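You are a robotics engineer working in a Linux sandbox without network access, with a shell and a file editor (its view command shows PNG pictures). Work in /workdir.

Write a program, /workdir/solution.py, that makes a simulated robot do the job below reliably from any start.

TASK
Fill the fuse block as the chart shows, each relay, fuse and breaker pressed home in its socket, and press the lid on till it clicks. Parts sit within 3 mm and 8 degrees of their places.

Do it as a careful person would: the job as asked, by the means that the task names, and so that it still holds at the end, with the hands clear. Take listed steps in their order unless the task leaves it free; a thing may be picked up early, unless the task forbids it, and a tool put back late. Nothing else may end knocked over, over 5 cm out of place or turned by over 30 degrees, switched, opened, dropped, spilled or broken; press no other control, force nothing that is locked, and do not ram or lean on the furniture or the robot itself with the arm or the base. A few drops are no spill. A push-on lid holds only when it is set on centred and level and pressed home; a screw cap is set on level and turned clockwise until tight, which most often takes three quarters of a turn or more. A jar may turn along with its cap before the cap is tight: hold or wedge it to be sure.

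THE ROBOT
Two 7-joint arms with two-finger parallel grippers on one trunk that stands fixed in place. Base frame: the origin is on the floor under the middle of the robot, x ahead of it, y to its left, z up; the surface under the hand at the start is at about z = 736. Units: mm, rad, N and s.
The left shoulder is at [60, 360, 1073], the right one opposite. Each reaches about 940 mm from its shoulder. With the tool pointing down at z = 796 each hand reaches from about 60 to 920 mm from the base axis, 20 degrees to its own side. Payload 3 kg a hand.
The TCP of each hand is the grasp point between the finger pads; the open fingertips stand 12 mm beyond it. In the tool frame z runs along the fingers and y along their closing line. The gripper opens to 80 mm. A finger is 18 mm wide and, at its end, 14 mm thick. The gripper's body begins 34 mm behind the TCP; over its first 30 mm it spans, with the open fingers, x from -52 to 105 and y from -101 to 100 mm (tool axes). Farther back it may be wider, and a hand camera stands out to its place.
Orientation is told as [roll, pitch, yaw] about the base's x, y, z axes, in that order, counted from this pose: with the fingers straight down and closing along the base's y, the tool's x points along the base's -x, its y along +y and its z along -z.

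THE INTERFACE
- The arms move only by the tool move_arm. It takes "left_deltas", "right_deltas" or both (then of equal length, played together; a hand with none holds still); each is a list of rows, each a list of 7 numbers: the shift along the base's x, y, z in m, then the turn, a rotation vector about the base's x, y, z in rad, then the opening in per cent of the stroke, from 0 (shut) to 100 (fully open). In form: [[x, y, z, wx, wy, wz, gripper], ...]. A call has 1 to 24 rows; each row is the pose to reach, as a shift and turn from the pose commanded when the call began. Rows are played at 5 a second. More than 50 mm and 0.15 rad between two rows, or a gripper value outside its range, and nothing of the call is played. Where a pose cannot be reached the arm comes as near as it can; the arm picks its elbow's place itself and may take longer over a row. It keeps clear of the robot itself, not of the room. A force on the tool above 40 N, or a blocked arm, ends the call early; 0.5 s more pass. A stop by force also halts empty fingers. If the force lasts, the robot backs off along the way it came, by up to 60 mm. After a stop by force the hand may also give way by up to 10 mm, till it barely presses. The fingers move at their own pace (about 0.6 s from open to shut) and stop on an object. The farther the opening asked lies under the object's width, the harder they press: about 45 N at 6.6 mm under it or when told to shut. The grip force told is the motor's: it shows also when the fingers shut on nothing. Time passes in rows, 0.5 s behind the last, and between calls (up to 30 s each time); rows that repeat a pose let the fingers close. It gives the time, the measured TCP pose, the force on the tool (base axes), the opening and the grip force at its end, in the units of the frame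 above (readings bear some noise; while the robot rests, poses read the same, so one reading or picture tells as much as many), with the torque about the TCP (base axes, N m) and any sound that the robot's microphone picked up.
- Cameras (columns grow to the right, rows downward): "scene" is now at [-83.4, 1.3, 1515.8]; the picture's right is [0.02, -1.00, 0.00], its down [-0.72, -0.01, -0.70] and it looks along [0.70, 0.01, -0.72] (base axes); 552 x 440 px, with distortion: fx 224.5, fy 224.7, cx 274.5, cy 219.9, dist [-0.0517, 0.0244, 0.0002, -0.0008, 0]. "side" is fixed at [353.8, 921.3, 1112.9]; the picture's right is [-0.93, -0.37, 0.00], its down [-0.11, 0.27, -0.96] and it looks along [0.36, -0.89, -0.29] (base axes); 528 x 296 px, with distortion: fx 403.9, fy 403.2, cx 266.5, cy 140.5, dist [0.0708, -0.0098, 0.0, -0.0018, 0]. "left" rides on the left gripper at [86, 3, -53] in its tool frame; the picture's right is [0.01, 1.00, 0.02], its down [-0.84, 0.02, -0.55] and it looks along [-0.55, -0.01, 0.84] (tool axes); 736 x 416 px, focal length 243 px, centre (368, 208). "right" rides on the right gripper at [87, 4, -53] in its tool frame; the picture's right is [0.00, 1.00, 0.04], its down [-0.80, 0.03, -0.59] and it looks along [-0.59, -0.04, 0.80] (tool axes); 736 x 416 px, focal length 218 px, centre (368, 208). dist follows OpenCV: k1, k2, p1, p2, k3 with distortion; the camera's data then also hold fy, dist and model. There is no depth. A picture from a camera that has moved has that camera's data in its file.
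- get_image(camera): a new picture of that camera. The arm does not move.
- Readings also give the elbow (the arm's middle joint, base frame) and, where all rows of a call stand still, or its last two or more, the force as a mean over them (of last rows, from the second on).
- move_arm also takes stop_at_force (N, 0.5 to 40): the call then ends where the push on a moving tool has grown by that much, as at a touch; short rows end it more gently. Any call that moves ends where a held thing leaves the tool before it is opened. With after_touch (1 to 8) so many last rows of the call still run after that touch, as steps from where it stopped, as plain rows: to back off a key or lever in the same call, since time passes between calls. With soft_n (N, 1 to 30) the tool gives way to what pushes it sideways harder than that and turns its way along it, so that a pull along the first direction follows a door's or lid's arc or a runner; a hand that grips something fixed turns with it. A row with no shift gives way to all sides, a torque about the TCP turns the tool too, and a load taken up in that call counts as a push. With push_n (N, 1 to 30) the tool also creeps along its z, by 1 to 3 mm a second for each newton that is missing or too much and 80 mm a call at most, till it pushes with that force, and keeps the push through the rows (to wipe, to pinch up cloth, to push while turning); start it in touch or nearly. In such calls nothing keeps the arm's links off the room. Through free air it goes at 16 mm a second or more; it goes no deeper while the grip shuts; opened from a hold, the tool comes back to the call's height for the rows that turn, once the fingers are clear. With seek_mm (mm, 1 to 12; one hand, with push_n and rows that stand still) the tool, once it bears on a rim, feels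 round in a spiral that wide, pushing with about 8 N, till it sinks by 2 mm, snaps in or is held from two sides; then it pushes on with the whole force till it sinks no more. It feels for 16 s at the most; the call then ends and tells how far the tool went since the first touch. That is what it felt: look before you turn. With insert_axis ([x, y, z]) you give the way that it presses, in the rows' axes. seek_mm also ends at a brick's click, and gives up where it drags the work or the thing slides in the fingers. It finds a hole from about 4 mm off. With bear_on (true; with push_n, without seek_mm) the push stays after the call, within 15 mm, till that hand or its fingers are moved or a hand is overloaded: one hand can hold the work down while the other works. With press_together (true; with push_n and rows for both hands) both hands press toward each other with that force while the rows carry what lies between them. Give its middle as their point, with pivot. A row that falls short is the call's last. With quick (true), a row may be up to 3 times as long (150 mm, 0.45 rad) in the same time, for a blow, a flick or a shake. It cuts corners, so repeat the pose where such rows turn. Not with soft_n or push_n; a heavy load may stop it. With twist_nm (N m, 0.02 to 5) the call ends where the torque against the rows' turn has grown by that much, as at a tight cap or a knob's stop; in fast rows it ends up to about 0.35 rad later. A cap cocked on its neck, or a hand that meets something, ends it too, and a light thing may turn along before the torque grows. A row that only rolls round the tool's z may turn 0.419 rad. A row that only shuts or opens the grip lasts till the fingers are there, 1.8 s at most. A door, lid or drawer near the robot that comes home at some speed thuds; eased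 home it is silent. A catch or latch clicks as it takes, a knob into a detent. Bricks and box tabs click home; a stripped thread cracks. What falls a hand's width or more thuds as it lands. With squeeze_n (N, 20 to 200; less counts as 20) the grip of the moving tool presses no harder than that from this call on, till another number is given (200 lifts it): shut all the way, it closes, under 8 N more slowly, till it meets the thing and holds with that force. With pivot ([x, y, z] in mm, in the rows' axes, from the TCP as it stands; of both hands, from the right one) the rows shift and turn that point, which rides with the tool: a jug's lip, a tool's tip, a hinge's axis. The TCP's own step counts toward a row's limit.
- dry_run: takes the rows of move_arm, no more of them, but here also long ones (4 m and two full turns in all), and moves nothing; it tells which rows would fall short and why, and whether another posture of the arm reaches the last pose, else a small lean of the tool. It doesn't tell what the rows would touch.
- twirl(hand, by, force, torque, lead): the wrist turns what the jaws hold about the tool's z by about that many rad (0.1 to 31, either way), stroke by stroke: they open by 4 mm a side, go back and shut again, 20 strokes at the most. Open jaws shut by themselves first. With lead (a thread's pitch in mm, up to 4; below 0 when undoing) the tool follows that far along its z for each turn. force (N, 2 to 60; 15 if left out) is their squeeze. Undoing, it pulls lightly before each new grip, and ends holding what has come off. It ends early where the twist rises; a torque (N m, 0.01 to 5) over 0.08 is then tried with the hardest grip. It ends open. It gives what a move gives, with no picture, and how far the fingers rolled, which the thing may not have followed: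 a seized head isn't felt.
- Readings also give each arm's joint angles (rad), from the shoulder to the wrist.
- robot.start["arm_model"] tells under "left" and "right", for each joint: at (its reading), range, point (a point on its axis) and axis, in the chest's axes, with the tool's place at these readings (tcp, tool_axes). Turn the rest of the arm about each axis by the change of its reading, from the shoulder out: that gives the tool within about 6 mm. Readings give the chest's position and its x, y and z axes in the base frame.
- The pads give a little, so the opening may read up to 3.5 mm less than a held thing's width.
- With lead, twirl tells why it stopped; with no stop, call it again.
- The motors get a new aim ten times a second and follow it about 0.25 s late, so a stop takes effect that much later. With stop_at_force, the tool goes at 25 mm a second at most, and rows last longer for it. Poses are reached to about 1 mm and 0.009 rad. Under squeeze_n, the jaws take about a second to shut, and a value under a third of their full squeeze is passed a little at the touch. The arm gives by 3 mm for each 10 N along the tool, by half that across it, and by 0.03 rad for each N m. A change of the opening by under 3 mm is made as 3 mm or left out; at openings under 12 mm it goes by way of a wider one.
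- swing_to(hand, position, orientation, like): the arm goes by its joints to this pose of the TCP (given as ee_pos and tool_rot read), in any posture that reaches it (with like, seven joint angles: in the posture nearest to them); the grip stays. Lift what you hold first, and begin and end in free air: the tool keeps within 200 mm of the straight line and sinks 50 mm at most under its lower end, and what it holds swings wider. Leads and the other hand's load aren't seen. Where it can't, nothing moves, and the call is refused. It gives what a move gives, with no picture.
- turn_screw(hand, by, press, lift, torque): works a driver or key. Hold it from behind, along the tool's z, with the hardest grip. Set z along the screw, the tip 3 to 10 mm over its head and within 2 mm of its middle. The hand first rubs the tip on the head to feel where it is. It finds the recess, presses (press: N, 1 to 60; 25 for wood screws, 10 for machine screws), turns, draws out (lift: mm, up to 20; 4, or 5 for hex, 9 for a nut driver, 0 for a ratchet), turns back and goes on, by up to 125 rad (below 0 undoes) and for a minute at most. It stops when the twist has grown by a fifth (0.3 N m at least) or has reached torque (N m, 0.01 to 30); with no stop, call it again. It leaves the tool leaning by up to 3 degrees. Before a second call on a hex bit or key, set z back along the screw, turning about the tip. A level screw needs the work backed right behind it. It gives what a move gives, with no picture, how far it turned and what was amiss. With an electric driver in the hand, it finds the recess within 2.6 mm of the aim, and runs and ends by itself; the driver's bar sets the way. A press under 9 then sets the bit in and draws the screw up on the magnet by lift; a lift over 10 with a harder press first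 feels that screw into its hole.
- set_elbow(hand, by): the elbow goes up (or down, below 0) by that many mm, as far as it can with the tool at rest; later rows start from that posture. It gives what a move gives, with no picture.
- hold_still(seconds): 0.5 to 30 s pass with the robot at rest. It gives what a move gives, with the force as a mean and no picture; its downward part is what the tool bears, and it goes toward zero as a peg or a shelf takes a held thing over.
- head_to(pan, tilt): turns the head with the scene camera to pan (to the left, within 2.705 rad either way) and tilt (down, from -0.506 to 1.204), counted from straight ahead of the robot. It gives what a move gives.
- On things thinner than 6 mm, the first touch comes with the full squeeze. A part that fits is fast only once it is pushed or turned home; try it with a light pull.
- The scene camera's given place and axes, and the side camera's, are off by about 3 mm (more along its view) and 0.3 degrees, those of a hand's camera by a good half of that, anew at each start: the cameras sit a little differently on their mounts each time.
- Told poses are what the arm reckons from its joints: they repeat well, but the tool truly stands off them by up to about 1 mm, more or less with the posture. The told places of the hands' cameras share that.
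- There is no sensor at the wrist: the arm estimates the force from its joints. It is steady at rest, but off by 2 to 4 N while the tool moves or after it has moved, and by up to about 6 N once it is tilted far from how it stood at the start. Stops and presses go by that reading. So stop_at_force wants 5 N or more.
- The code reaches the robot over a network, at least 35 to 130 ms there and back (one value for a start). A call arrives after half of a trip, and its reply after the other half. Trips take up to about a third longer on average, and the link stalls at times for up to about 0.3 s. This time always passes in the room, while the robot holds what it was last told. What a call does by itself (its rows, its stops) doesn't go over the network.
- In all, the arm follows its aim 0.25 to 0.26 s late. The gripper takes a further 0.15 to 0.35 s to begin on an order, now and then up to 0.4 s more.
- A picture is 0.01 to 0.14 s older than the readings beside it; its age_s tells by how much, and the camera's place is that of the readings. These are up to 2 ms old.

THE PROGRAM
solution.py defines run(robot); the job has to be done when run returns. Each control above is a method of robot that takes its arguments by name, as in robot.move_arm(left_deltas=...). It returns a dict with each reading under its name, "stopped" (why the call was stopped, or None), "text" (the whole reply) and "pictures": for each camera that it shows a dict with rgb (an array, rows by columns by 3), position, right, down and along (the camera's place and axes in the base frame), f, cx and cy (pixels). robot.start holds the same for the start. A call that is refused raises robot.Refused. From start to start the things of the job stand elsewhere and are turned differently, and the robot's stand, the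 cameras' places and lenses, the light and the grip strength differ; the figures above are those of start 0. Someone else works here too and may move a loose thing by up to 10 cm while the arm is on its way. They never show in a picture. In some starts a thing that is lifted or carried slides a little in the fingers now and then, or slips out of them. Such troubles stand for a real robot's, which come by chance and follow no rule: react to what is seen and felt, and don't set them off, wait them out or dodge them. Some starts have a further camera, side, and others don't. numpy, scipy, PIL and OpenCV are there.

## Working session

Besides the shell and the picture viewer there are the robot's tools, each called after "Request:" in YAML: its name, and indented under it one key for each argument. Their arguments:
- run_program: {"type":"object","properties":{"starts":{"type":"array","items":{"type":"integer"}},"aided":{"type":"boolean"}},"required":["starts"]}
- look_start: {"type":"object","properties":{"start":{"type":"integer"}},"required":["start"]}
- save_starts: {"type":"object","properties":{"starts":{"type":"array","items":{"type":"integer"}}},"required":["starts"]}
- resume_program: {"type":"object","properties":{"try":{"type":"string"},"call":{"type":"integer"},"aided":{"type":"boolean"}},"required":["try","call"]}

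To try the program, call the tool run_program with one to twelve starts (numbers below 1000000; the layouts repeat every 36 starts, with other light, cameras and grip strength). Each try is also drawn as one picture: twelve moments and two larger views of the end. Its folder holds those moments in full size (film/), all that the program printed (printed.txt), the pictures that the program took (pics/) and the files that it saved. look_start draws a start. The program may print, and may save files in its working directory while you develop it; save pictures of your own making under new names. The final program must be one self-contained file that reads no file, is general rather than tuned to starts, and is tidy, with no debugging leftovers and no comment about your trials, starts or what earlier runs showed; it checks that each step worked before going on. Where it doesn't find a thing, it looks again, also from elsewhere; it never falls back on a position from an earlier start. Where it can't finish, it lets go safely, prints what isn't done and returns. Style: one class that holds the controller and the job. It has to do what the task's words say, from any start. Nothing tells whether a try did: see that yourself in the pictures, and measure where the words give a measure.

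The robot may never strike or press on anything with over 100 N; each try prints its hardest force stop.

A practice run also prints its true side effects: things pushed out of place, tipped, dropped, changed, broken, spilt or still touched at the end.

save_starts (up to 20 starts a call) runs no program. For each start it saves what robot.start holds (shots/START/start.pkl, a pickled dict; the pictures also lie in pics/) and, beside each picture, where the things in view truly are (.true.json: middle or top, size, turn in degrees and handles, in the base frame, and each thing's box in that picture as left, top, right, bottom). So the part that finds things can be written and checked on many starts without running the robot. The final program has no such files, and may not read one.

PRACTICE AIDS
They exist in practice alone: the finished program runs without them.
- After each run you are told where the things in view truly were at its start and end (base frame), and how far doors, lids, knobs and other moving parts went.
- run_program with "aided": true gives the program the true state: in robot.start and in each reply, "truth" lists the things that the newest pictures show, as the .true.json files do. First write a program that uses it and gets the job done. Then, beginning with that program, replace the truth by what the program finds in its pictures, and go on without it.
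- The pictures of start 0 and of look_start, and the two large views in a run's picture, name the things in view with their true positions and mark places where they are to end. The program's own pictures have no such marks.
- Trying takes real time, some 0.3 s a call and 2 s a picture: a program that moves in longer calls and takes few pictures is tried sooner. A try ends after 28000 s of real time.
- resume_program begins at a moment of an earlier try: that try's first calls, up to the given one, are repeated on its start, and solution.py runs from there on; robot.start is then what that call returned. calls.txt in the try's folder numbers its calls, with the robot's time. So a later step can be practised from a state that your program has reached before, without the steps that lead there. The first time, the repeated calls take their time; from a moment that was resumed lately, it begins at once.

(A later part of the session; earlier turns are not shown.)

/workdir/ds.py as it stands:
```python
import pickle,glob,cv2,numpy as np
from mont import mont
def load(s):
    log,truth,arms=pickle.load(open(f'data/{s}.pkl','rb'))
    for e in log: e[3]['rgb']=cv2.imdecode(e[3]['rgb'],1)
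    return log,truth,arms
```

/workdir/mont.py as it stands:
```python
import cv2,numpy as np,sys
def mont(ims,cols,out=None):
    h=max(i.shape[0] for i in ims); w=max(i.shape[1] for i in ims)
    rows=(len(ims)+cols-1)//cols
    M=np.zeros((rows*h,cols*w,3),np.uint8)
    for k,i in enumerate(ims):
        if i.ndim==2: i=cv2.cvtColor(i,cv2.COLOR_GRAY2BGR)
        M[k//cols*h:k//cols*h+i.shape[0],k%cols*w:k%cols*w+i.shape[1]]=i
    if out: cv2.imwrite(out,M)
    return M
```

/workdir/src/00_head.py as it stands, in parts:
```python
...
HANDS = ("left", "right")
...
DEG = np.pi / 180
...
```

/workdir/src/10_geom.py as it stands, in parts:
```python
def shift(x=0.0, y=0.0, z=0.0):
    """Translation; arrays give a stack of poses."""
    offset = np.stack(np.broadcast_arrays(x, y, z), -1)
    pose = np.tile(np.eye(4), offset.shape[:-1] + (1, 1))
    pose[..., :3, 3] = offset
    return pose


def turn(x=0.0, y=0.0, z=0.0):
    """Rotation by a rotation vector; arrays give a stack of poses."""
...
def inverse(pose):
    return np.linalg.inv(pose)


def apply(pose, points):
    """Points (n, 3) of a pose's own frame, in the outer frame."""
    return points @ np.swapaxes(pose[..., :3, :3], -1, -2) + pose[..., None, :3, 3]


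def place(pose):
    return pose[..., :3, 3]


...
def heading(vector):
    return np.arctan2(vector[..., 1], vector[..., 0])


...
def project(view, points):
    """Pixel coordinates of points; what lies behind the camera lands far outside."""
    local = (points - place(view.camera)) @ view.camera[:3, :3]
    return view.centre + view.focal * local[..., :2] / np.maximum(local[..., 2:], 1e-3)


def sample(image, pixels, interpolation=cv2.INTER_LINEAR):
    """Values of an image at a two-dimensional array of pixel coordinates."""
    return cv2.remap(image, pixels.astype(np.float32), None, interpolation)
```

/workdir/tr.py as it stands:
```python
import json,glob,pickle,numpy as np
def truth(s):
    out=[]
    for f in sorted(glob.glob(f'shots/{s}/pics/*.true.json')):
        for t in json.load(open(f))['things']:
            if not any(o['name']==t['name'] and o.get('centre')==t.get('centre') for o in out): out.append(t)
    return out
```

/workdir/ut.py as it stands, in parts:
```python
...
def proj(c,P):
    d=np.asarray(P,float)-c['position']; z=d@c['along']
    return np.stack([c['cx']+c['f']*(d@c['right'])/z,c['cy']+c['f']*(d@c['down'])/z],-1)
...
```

View /workdir/v/a.png

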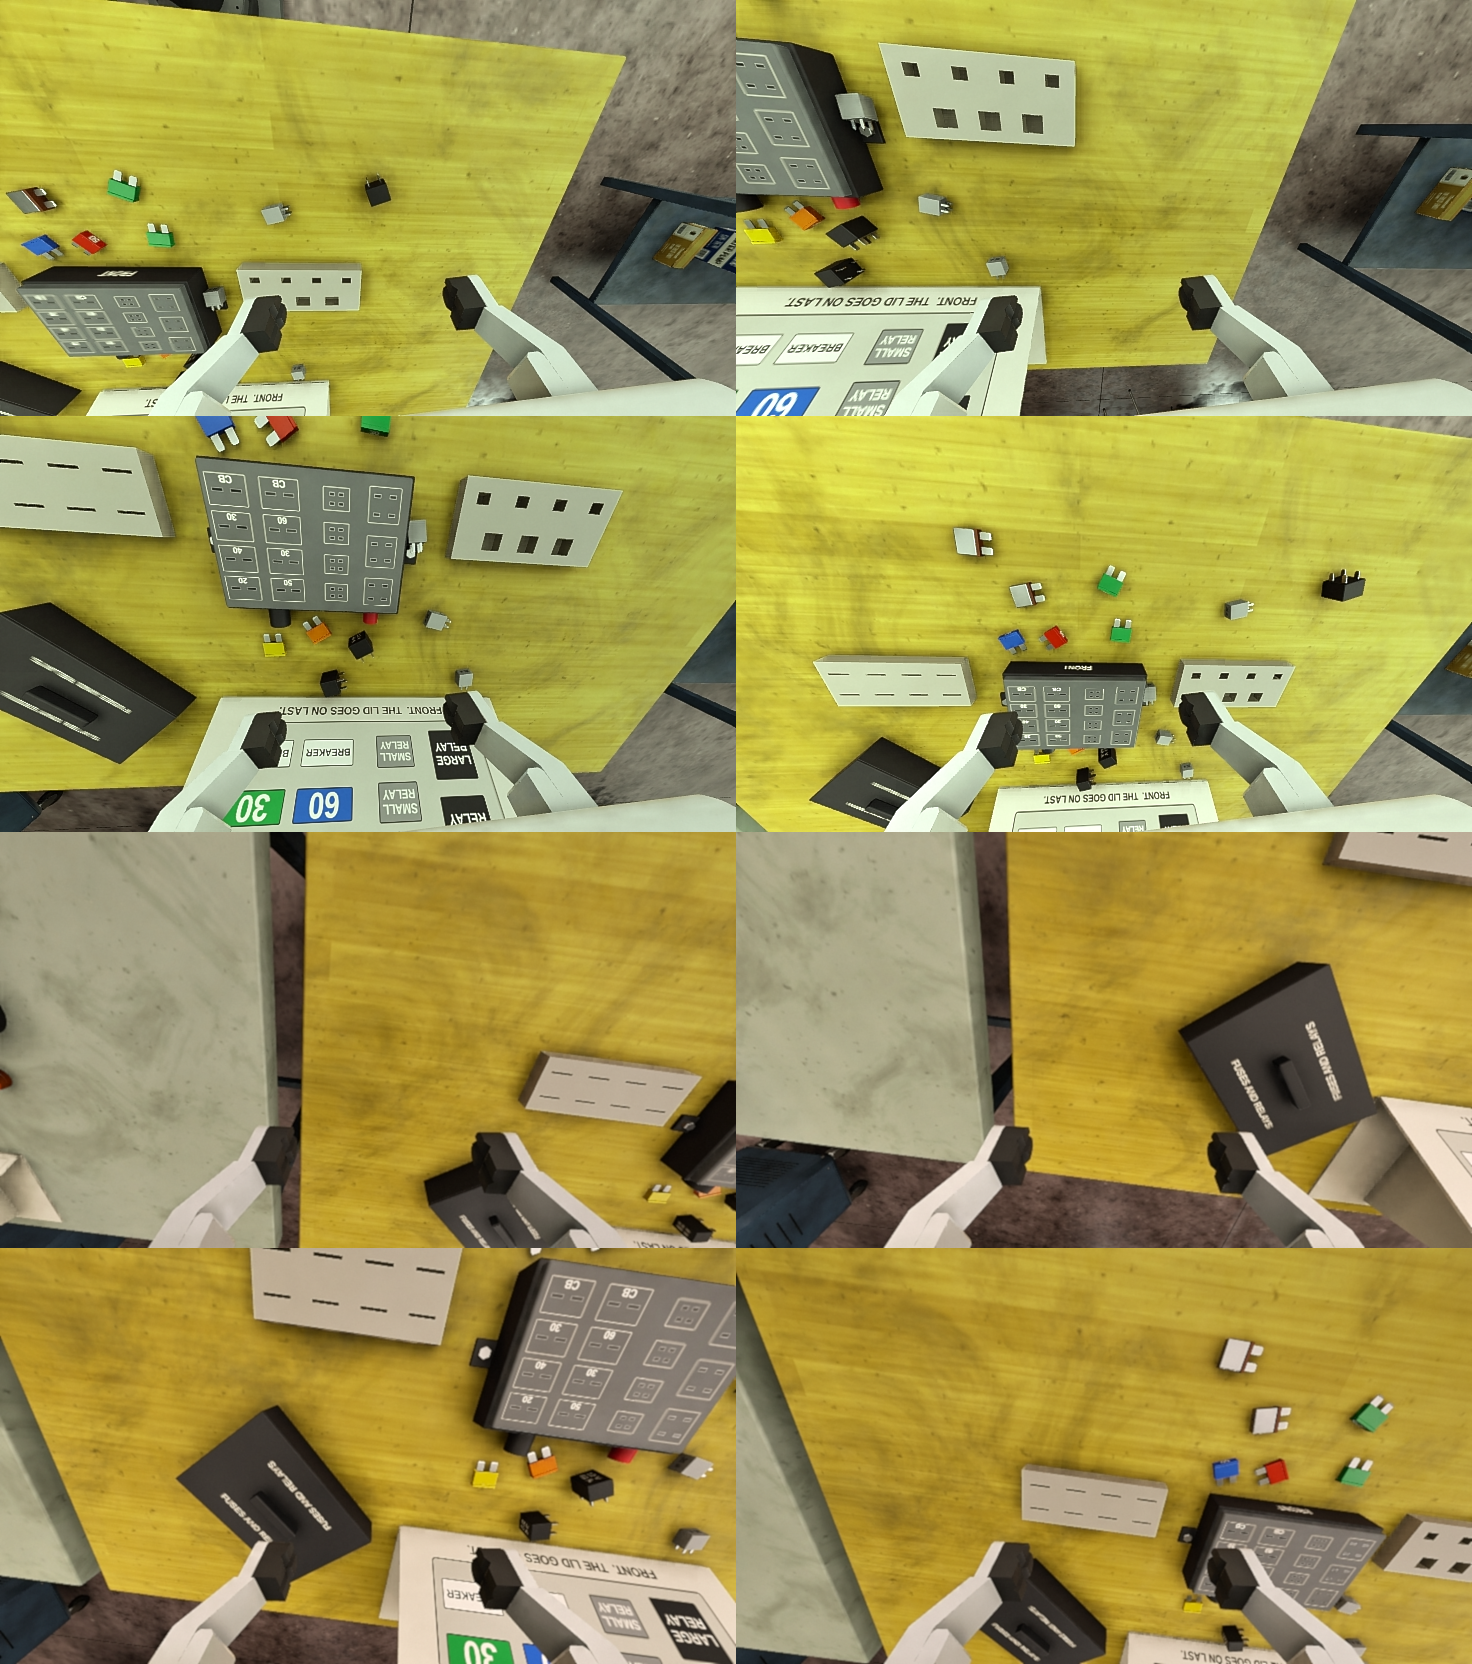

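View /workdir/start0/pics/000_left.png

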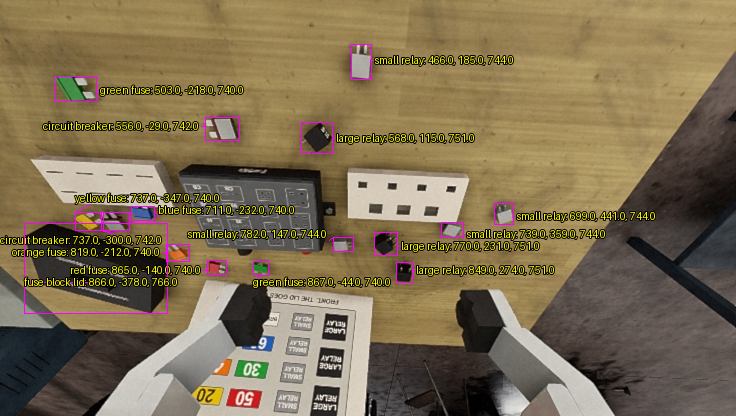

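```bash
cd /workdir && python -c "
from tr import *
b=np.load('blk.npy'); print(b.shape)
np.set_printoptions(suppress=True,precision=2,linewidth=200)
for s in range(36):
    T=truth(s); tz=np.median([t['foot_top_z'][0] for t in T])
    odd=[(t['name'],t['centre'][:2],t['tilt'],t['yaw'],[z-tz for z in t['foot_top_z']]) for t in T if 'lid' not in t['name'] and (abs(t['tilt']-89)>4 or t['foot_top_z'][1]-tz>t['size'][1]+3)]
    print(s,len(T),tz,b[s],str(odd).replace('np.float64','').replace('.0',''))
"
```

```text
(850, 1150)
0 16 736.0 [ 0.    0.    0.   ... 56.5  56.5  12.36] []
1 16 742.0 [ 0.    0.    0.   ... 56.5  56.5  12.38] []
2 16 731.0 [ 0.    0.    0.   ... 56.5  56.5  12.38] []
3 16 748.0 [ 0.    0.    0.   ... 57.   57.   12.38] [('circuit breaker', [632, -152], 84, 176, [(-1), (23)])]
4 16 733.5 [ 0.    0.    0.   ... 57.   57.   12.37] []
5 16 731.0 [ 0.    0.    0.   ... 56.93 56.88 12.36] []
6 16 744.5 [ 0.    0.    0.   ... 56.37 56.37 12.36] []
7 16 736.0 [ 0.    0.    0.   ... 55.92 55.83 12.36] []
8 16 733.0 [ 0.    0.    0.   ... 55.56 55.35 12.36] []
9 16 741.0 [ 0.    0.    0.   ... 54.81 54.88 12.38] []
10 16 735.0 [ 0.    0.    0.   ... 54.43 54.46 12.38] [('yellow fuse', [691, 150], 99, -93, [(0), (16)])]
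11 16 744.0 [ 0.    0.    0.   ... 54.45 54.46 12.38] []
12 16 740.5 [ 0.    0.    0.   ... 54.09 54.17 12.38] []
13 16 734.0 [ 0.    0.    0.   ... 53.99 53.93 12.38] []
14 16 734.0 [ 0.    0.    0.   ... 54.01 54.01 12.37] []
15 16 739.0 [ 0.    0.    0.   ... 53.91 53.96 12.46] []
16 16 744.5 [ 0.    0.    0.   ... 53.39 53.77 12.48] [('green fuse', [668, 240], 73, -79, [(-4.5), (15.5)])]
17 16 747.5 [ 0.    0.    0.   ... 53.45 53.79 12.45] []
18 16 738.0 [ 0.    0.    0.   ... 53.45 53.79 12.56] []
19 16 741.0 [ 0.    0.    0.   ... 53.44 53.77 12.56] []
20 16 742.5 [ 0.    0.    0.   ... 53.5  53.77 12.56] []
21 16 734.0 [ 0.    0.    0.   ... 53.81 54.01 12.56] [('orange fuse', [652, -266], 1, 9, [(6), (42)])]
22 16 737.5 [ 0.    0.    0.   ... 53.82 54.04 12.55] []
23 16 747.0 [ 0.    0.    0.   ... 54.   54.31 12.54] [('small relay', [681, 205], 103, -89, [(0), (23)])]
24 16 736.0 [ 0.    0.    0.   ... 53.94 54.29 12.55] [('red fuse', [624, -182], 86, 153, [(-2), (15)])]
25 15 738.0 [ 0.    0.    0.   ... 53.95 54.29 12.55] [('small relay', [537, 533], 0, -74, [(9), (46)]), ('green fuse', [704, -72], 0, 103, [(6), (42)])]
26 16 735.5 [ 0.    0.    0.   ... 53.95 54.29 12.55] []
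27 16 737.0 [ 0.    0.    0.   ... 53.94 54.28 12.44] []
28 16 747.0 [ 0.    0.    0.   ... 53.99 54.31 12.54] []
29 16 742.0 [ 0.    0.    0.   ... 54.31 54.51 12.56] [('large relay', [661, 326], 101, 95, [(0), (35)])]
30 16 735.0 [ 0.    0.    0.   ... 54.28 54.49 12.55] []
31 16 730.5 [ 0.    0.    0.   ... 54.32 54.48 12.64] []
32 16 737.5 [ 0.    0.    0.   ... 54.55 54.49 10.64] []
33 16 749.0 [ 0.    0.    0.   ... 54.44 54.81 10.64] []
34 16 749.0 [ 0.    0.    0.   ... 54.49 54.82 10.64] [('small relay', [729, 236], 0, -175, [(8), (41)])]
35 16 739.0 [ 0.    0.    0.   ... 54.84 55.06 10.65] []
```

```bash
cd /workdir && df -h . | tail -1 && du -sh runs shots && python -c "
import ds,cv2,numpy as np
from mont import mont
from ut import proj
ims=[]
for s in (3,16,19,23):
    log,truth,arms=ds.load(s)
    seen={}
    for tag,h,st,p,tt in log:
        if tag=='survey': continue
        t=tag[1]; n=t['name'].split()[-1] if 'fuse' in t['name'] else t['name']
        seen[n]=seen.get(n,0)+1
        if seen[n]>2: continue
        u,v=proj({k:np.array(x) for k,x in p.items()},t['centre'])
        ims.append(cv2.resize(cv2.getRectSubPix(p['rgb'][:,:,::-1].copy(),(100,100),(u,v)),None,fx=2.4,fy=2.4,interpolation=cv2.INTER_CUBIC))
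mont(ims,8,'v/a.png')
"
```

```text
/dev/vda        252G  1.9G   80G   3% /
216M	runs
176M	shots
```

View /workdir/v/a.png

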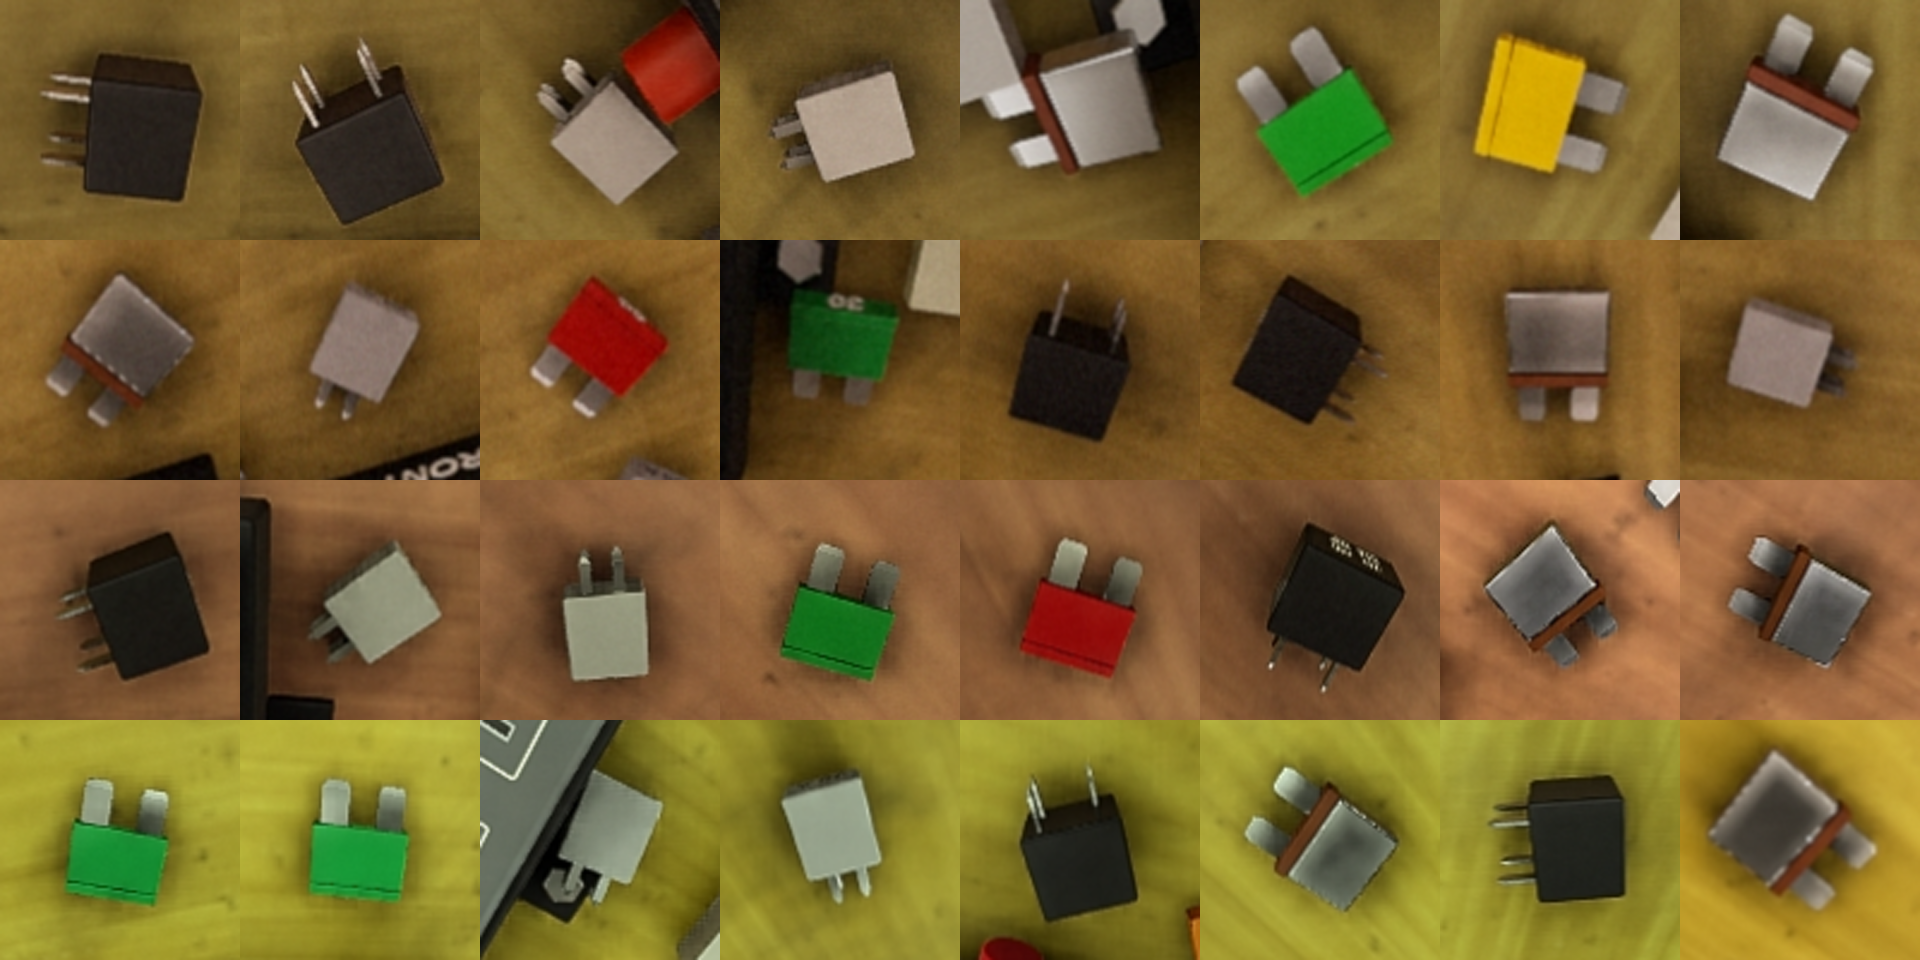

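```bash
cd /workdir && cat > src/15_print.py <<'EOF'


# The block's print at nominal size. For each style of socket: half the size of its outline, the
# centre of a slot and half the size of that slot's frame.
SOCKET_PRINTS = {
    "large relay": ((16.0, 16.0), (8.0, 7.75), (1.6, 3.5)),
    "small relay": ((10.0, 13.0), (4.05, 4.45), (1.6, 2.35)),
    "fuse": ((13.0, 17.9), (0.0, 8.35), (1.45, 4.9)),
}
SOCKETS = [("large relay", x, 74.0) for x in (44.0, 0.0, -44.0)] + [
    (style, x, y) for style, y in (("small relay", 26.0), ("fuse", -28.0), ("fuse", -76.0))
    for x in (46.5, 15.5, -15.5, -46.5)]
BLOCK_HEIGHT = 42.0


def beyond(x, y, half):
    """How far points lie outside a rectangle round the origin; below zero inside it."""
    return np.maximum(np.abs(x) - half[0], np.abs(y) - half[1])


def socket_print(style, x, y, line):
    outline, slot, frame = SOCKET_PRINTS[style]
    to_frame = np.abs(beyond(np.abs(x) - slot[0], np.abs(y) - slot[1], frame)) + 0.8 * line
    return np.exp(-0.5 * (np.minimum(np.abs(beyond(x, y, outline)), to_frame) / line) ** 2)


def lattice(half_x, half_y, pitch):
    """Coordinates of a raster round the origin, with x along its rows."""
    rows, columns = int(half_x / pitch), int(half_y / pitch)
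    return np.mgrid[-rows:rows + 1, -columns:columns + 1] * pitch


def flatten(view, image, plane, x, y):
    """What an image shows at a raster of points on a plane."""
    return sample(image, project(view, apply(plane, np.stack([x, y, 0 * x], -1))))


def match(picture, pattern, yaws, scales):
    """Best correlation of a turned and scaled pattern: score, offset from the middle, yaw, scale."""
    size = np.array(pattern.shape)
    results = []
    for yaw, scale in product(yaws, scales):
        rotation = turn(z=yaw)[:2, :2]
        half = (np.abs(rotation) @ size * scale / 2).astype(int)
        offsets = np.moveaxis(lattice(*half, 1), 0, -1) @ rotation / scale
        template = sample(np.float32(pattern - pattern.mean()), (offsets + size // 2)[..., ::-1])
        scores = cv2.matchTemplate(picture, template, cv2.TM_CCOEFF_NORMED)
        peak = np.unravel_index(scores.argmax(), scores.shape)
        results.append((scores[peak], peak + half - np.array(picture.shape) // 2, yaw, scale))
    return max(results, key=lambda result: result[0])


def find_print(view):
    """Rough pose and scale of the block's print in one view, with the score of the match."""
    pitch = 1.5
    plane = shift(670, 0, ROUGH_TABLE_HEIGHT + BLOCK_HEIGHT)
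    flat = flatten(view, view.grey, plane, *lattice(220, 480, pitch))
    lines = cv2.morphologyEx(np.log(flat + 20), cv2.MORPH_TOPHAT, np.ones((5, 5)))
    x, y = lattice(66, 97, pitch)
    pattern = sum(socket_print(style, x - a, y - b, 1.4) for style, a, b in SOCKETS)
    score, offset, yaw, scale = match(
        np.minimum(lines, 0.4), pattern, np.arange(-27, 28, 3) * DEG, np.arange(0.85, 1.16, 0.03))
    return score, plane @ shift(*offset * pitch) @ turn(z=yaw), scale
EOF
cat > t1.py <<'EOF'
import pickle,time,sys
for f in ('00_head','10_geom','15_print'): exec(open(f'src/{f}.py').read())
import ds
def mk(p):
    c=shift(*p['position']); c[:3,:3]=np.transpose([p['right'],p['down'],p['along']])
    return Record(camera=c,focal=p['f'],centre=np.array([p['cx'],p['cy']])-.5,grey=p['rgb'].mean(2,dtype=np.float32),rgb=p['rgb'])
if __name__=='__main__':
  from tr import truth
  out={}
  for s in range(36):
    st=pickle.load(open(f'shots/{s}/start.pkl','rb')); r=[];t=time.time()
    ROUGH_TABLE_HEIGHT=np.median([t['foot_top_z'][0] for t in truth(s)])
    for h in HANDS:
        sc,T,k=find_print(mk(st['pictures'][h])); r.append((round(float(sc),2),*T[:2,3].round().tolist(),round(heading(T[:,0])/DEG),round(float(k),2),round(st['pictures'][h]['position'][2])))
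    print(s,r,round(time.time()-t,1)); out[s]=max(r)
  pickle.dump(out,open('data/blk.pkl','wb'))
EOF
python t1.py
```

```text
0 [(0.61, 703.0, 0.0, -3, 1.06, 1114), (0.61, 700.0, 8.0, -3, 1.06, 1043)] 1.5
1 [(0.54, 630.0, 21.0, -6, 1.06, 1095), (0.55, 631.0, 22.0, -3, 1.06, 1128)] 1.5
2 [(0.49, 684.0, -242.0, -15, 1.06, 1147), (0.44, 680.0, -243.0, -15, 1.06, 1145)] 1.5
3 [(0.5, 632.0, -6.0, -3, 1.09, 1087), (0.57, 630.0, -4.0, -6, 1.06, 1078)] 1.5
4 [(0.65, 650.0, 168.0, 9, 1.06, 1147), (0.57, 649.0, 168.0, 9, 1.03, 1043)] 1.5
5 [(0.55, 708.0, -30.0, -12, 0.94, 1140), (0.53, 704.0, -36.0, -12, 0.94, 1090)] 1.5
6 [(0.64, 574.0, -28.0, 0, 1.0, 1094), (0.68, 572.0, -33.0, 0, 0.97, 1067)] 1.5
7 [(0.51, 688.0, 118.0, 12, 1.09, 1147), (0.53, 690.0, 123.0, 12, 1.09, 1067)] 1.5
8 [(0.49, 740.0, 28.0, -15, 0.97, 1080), (0.5, 733.0, 20.0, -15, 0.97, 1060)] 1.5
9 [(0.5, 674.0, 114.0, -3, 0.94, 1092), (0.55, 676.0, 110.0, -3, 0.94, 1097)] 1.4
10 [(0.48, 685.0, 285.0, 12, 1.03, 1056), (0.55, 688.0, 285.0, 12, 1.03, 1099)] 1.4
11 [(0.7, 610.0, 14.0, 3, 1.03, 1142), (0.68, 607.0, 15.0, 3, 1.03, 1050)] 1.4
12 [(0.53, 602.0, 26.0, 3, 0.94, 1142), (0.6, 600.0, 22.0, 3, 0.91, 1149)] 1.4
13 [(0.59, 696.0, -63.0, -9, 1.06, 1094), (0.61, 694.0, -62.0, -9, 1.03, 1052)] 1.4
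14 [(0.65, 644.0, 51.0, 0, 1.0, 1074), (0.66, 642.0, 51.0, 0, 1.0, 1104)] 1.4
15 [(0.59, 625.0, -132.0, 0, 0.97, 1092), (0.52, 626.0, -136.0, 0, 0.97, 1144)] 1.4
16 [(0.48, 667.0, 96.0, 9, 1.06, 1154), (0.53, 667.0, 98.0, 12, 1.06, 1113)] 1.5
17 [(0.56, 685.0, 64.0, 6, 0.91, 1131), (0.61, 686.0, 58.0, 6, 0.91, 1054)] 1.4
18 [(0.5, 682.0, -27.0, -9, 1.03, 1059), (0.49, 679.0, -26.0, -9, 1.03, 1098)] 1.4
19 [(0.62, 625.0, 28.0, 0, 0.91, 1103), (0.56, 622.0, 18.0, 0, 0.91, 1073)] 1.4
20 [(0.48, 630.0, -92.0, -9, 1.03, 1092), (0.47, 625.0, -90.0, -9, 0.97, 1049)] 1.4
21 [(0.62, 674.0, 93.0, 6, 1.06, 1044), (0.65, 668.0, 90.0, 6, 1.06, 1124)] 1.4
22 [(0.64, 676.0, 106.0, 9, 1.09, 1148), (0.62, 667.0, 112.0, 9, 1.06, 1090)] 1.4
23 [(0.54, 686.0, 86.0, -6, 1.0, 1107), (0.57, 682.0, 88.0, -6, 1.0, 1135)] 1.4
24 [(0.59, 664.0, -50.0, 0, 1.06, 1126), (0.59, 661.0, -46.0, 0, 1.06, 1089)] 1.4
25 [(0.59, 658.0, 268.0, 12, 1.06, 1083), (0.6, 654.0, 270.0, 12, 1.06, 1115)] 1.4
26 [(0.58, 674.0, -159.0, -12, 1.0, 1080), (0.63, 672.0, -158.0, -12, 1.03, 1070)] 1.4
27 [(0.67, 662.0, -51.0, 6, 0.94, 1143), (0.6, 661.0, -58.0, 6, 0.94, 1105)] 1.5
28 [(0.65, 594.0, -12.0, -3, 1.03, 1158), (0.61, 590.0, -14.0, -3, 1.03, 1091)] 1.4
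29 [(0.54, 674.0, 186.0, 3, 1.0, 1149), (0.62, 673.0, 189.0, 3, 1.03, 1132)] 1.5
30 [(0.59, 679.0, 220.0, 6, 1.0, 1104), (0.62, 680.0, 214.0, 6, 0.97, 1117)] 1.4
31 [(0.65, 624.0, 106.0, 6, 1.09, 1047), (0.52, 622.0, 116.0, 6, 1.06, 1051)] 1.5
32 [(0.65, 706.0, 10.0, 9, 1.06, 1103), (0.61, 703.0, 16.0, 9, 1.06, 1093)] 1.5
33 [(0.55, 718.0, -38.0, 0, 1.0, 1152), (0.64, 715.0, -42.0, 0, 1.0, 1100)] 1.5
34 [(0.65, 720.0, -21.0, -6, 0.94, 1051), (0.66, 721.0, -27.0, -6, 0.94, 1064)] 1.5
35 [(0.5, 684.0, 78.0, 6, 0.91, 1101), (0.53, 680.0, 76.0, 6, 0.91, 1046)] 1.5
```

```bash
cd /workdir && cat > t2.py <<'EOF'
from t1 import *
from tr import truth
from mont import mont
B=pickle.load(open('data/blk.pkl','rb')); ims=[];P=[];L=[]
for s in range(36):
    st=pickle.load(open(f'shots/{s}/start.pkl','rb')); _,x,y,yaw,k,_=B[s]; tz=np.median([t['foot_top_z'][0] for t in truth(s)])
    T=shift(x,y,tz)@turn(z=yaw*DEG)
    for t in truth(s): (L if 'lid' in t['name'] else P).append(apply(inverse(T),np.array([t['centre']]))[0])
    p=st['pictures']['scene']; v=mk(p); X,Y=lattice(480,800,5)
    W=apply(T,np.stack([-X,-Y,0*X],-1)); loc=(W-place(v.camera))@v.camera[:3,:3]
    uv=cv2.projectPoints(loc.reshape(-1,3),np.zeros(3),np.zeros(3),np.array([[p['f'],0,p['cx']],[0,p['fy'],p['cy']],[0,0,1]]),np.array(p['dist'],float))[0].reshape(X.shape+(2,))
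    im=sample(v.rgb[:,:,::-1].copy(),uv); cv2.putText(im,str(s),(3,14),0,.5,(0,255,255)); ims.append(im)
mont(ims,6,'v/a.png'); P=np.array(P);L=np.array(L)
print(np.percentile(P,[0,1,5,95,99,100],axis=0).round()); print(L[:,:2].round().tolist())
EOF
python t2.py
```

```text
[[-283. -447.    4.]
 [-264. -430.    4.]
 [-218. -377.    4.]
 [ 169.  355.   15.]
 [ 196.  425.   16.]
 [ 262.  457.   27.]]
[[183.0, -369.0], [91.0, -287.0], [203.0, -324.0], [-246.0, -172.0], [111.0, -314.0], [183.0, -355.0], [116.0, -220.0], [121.0, -453.0], [254.0, -261.0], [192.0, -269.0], [135.0, -343.0], [124.0, -323.0], [131.0, -229.0], [212.0, -354.0], [190.0, -363.0], [110.0, -250.0], [185.0, -328.0], [119.0, -410.0], [147.0, -363.0], [58.0, -371.0], [206.0, -298.0], [215.0, -337.0], [215.0, -302.0], [201.0, -326.0], [158.0, -315.0], [122.0, -295.0], [128.0, -317.0], [119.0, -371.0], [131.0, -325.0], [84.0, -247.0], [121.0, -252.0], [148.0, -332.0], [158.0, -289.0], [100.0, -225.0], [181.0, -335.0], [115.0, -220.0]]
```

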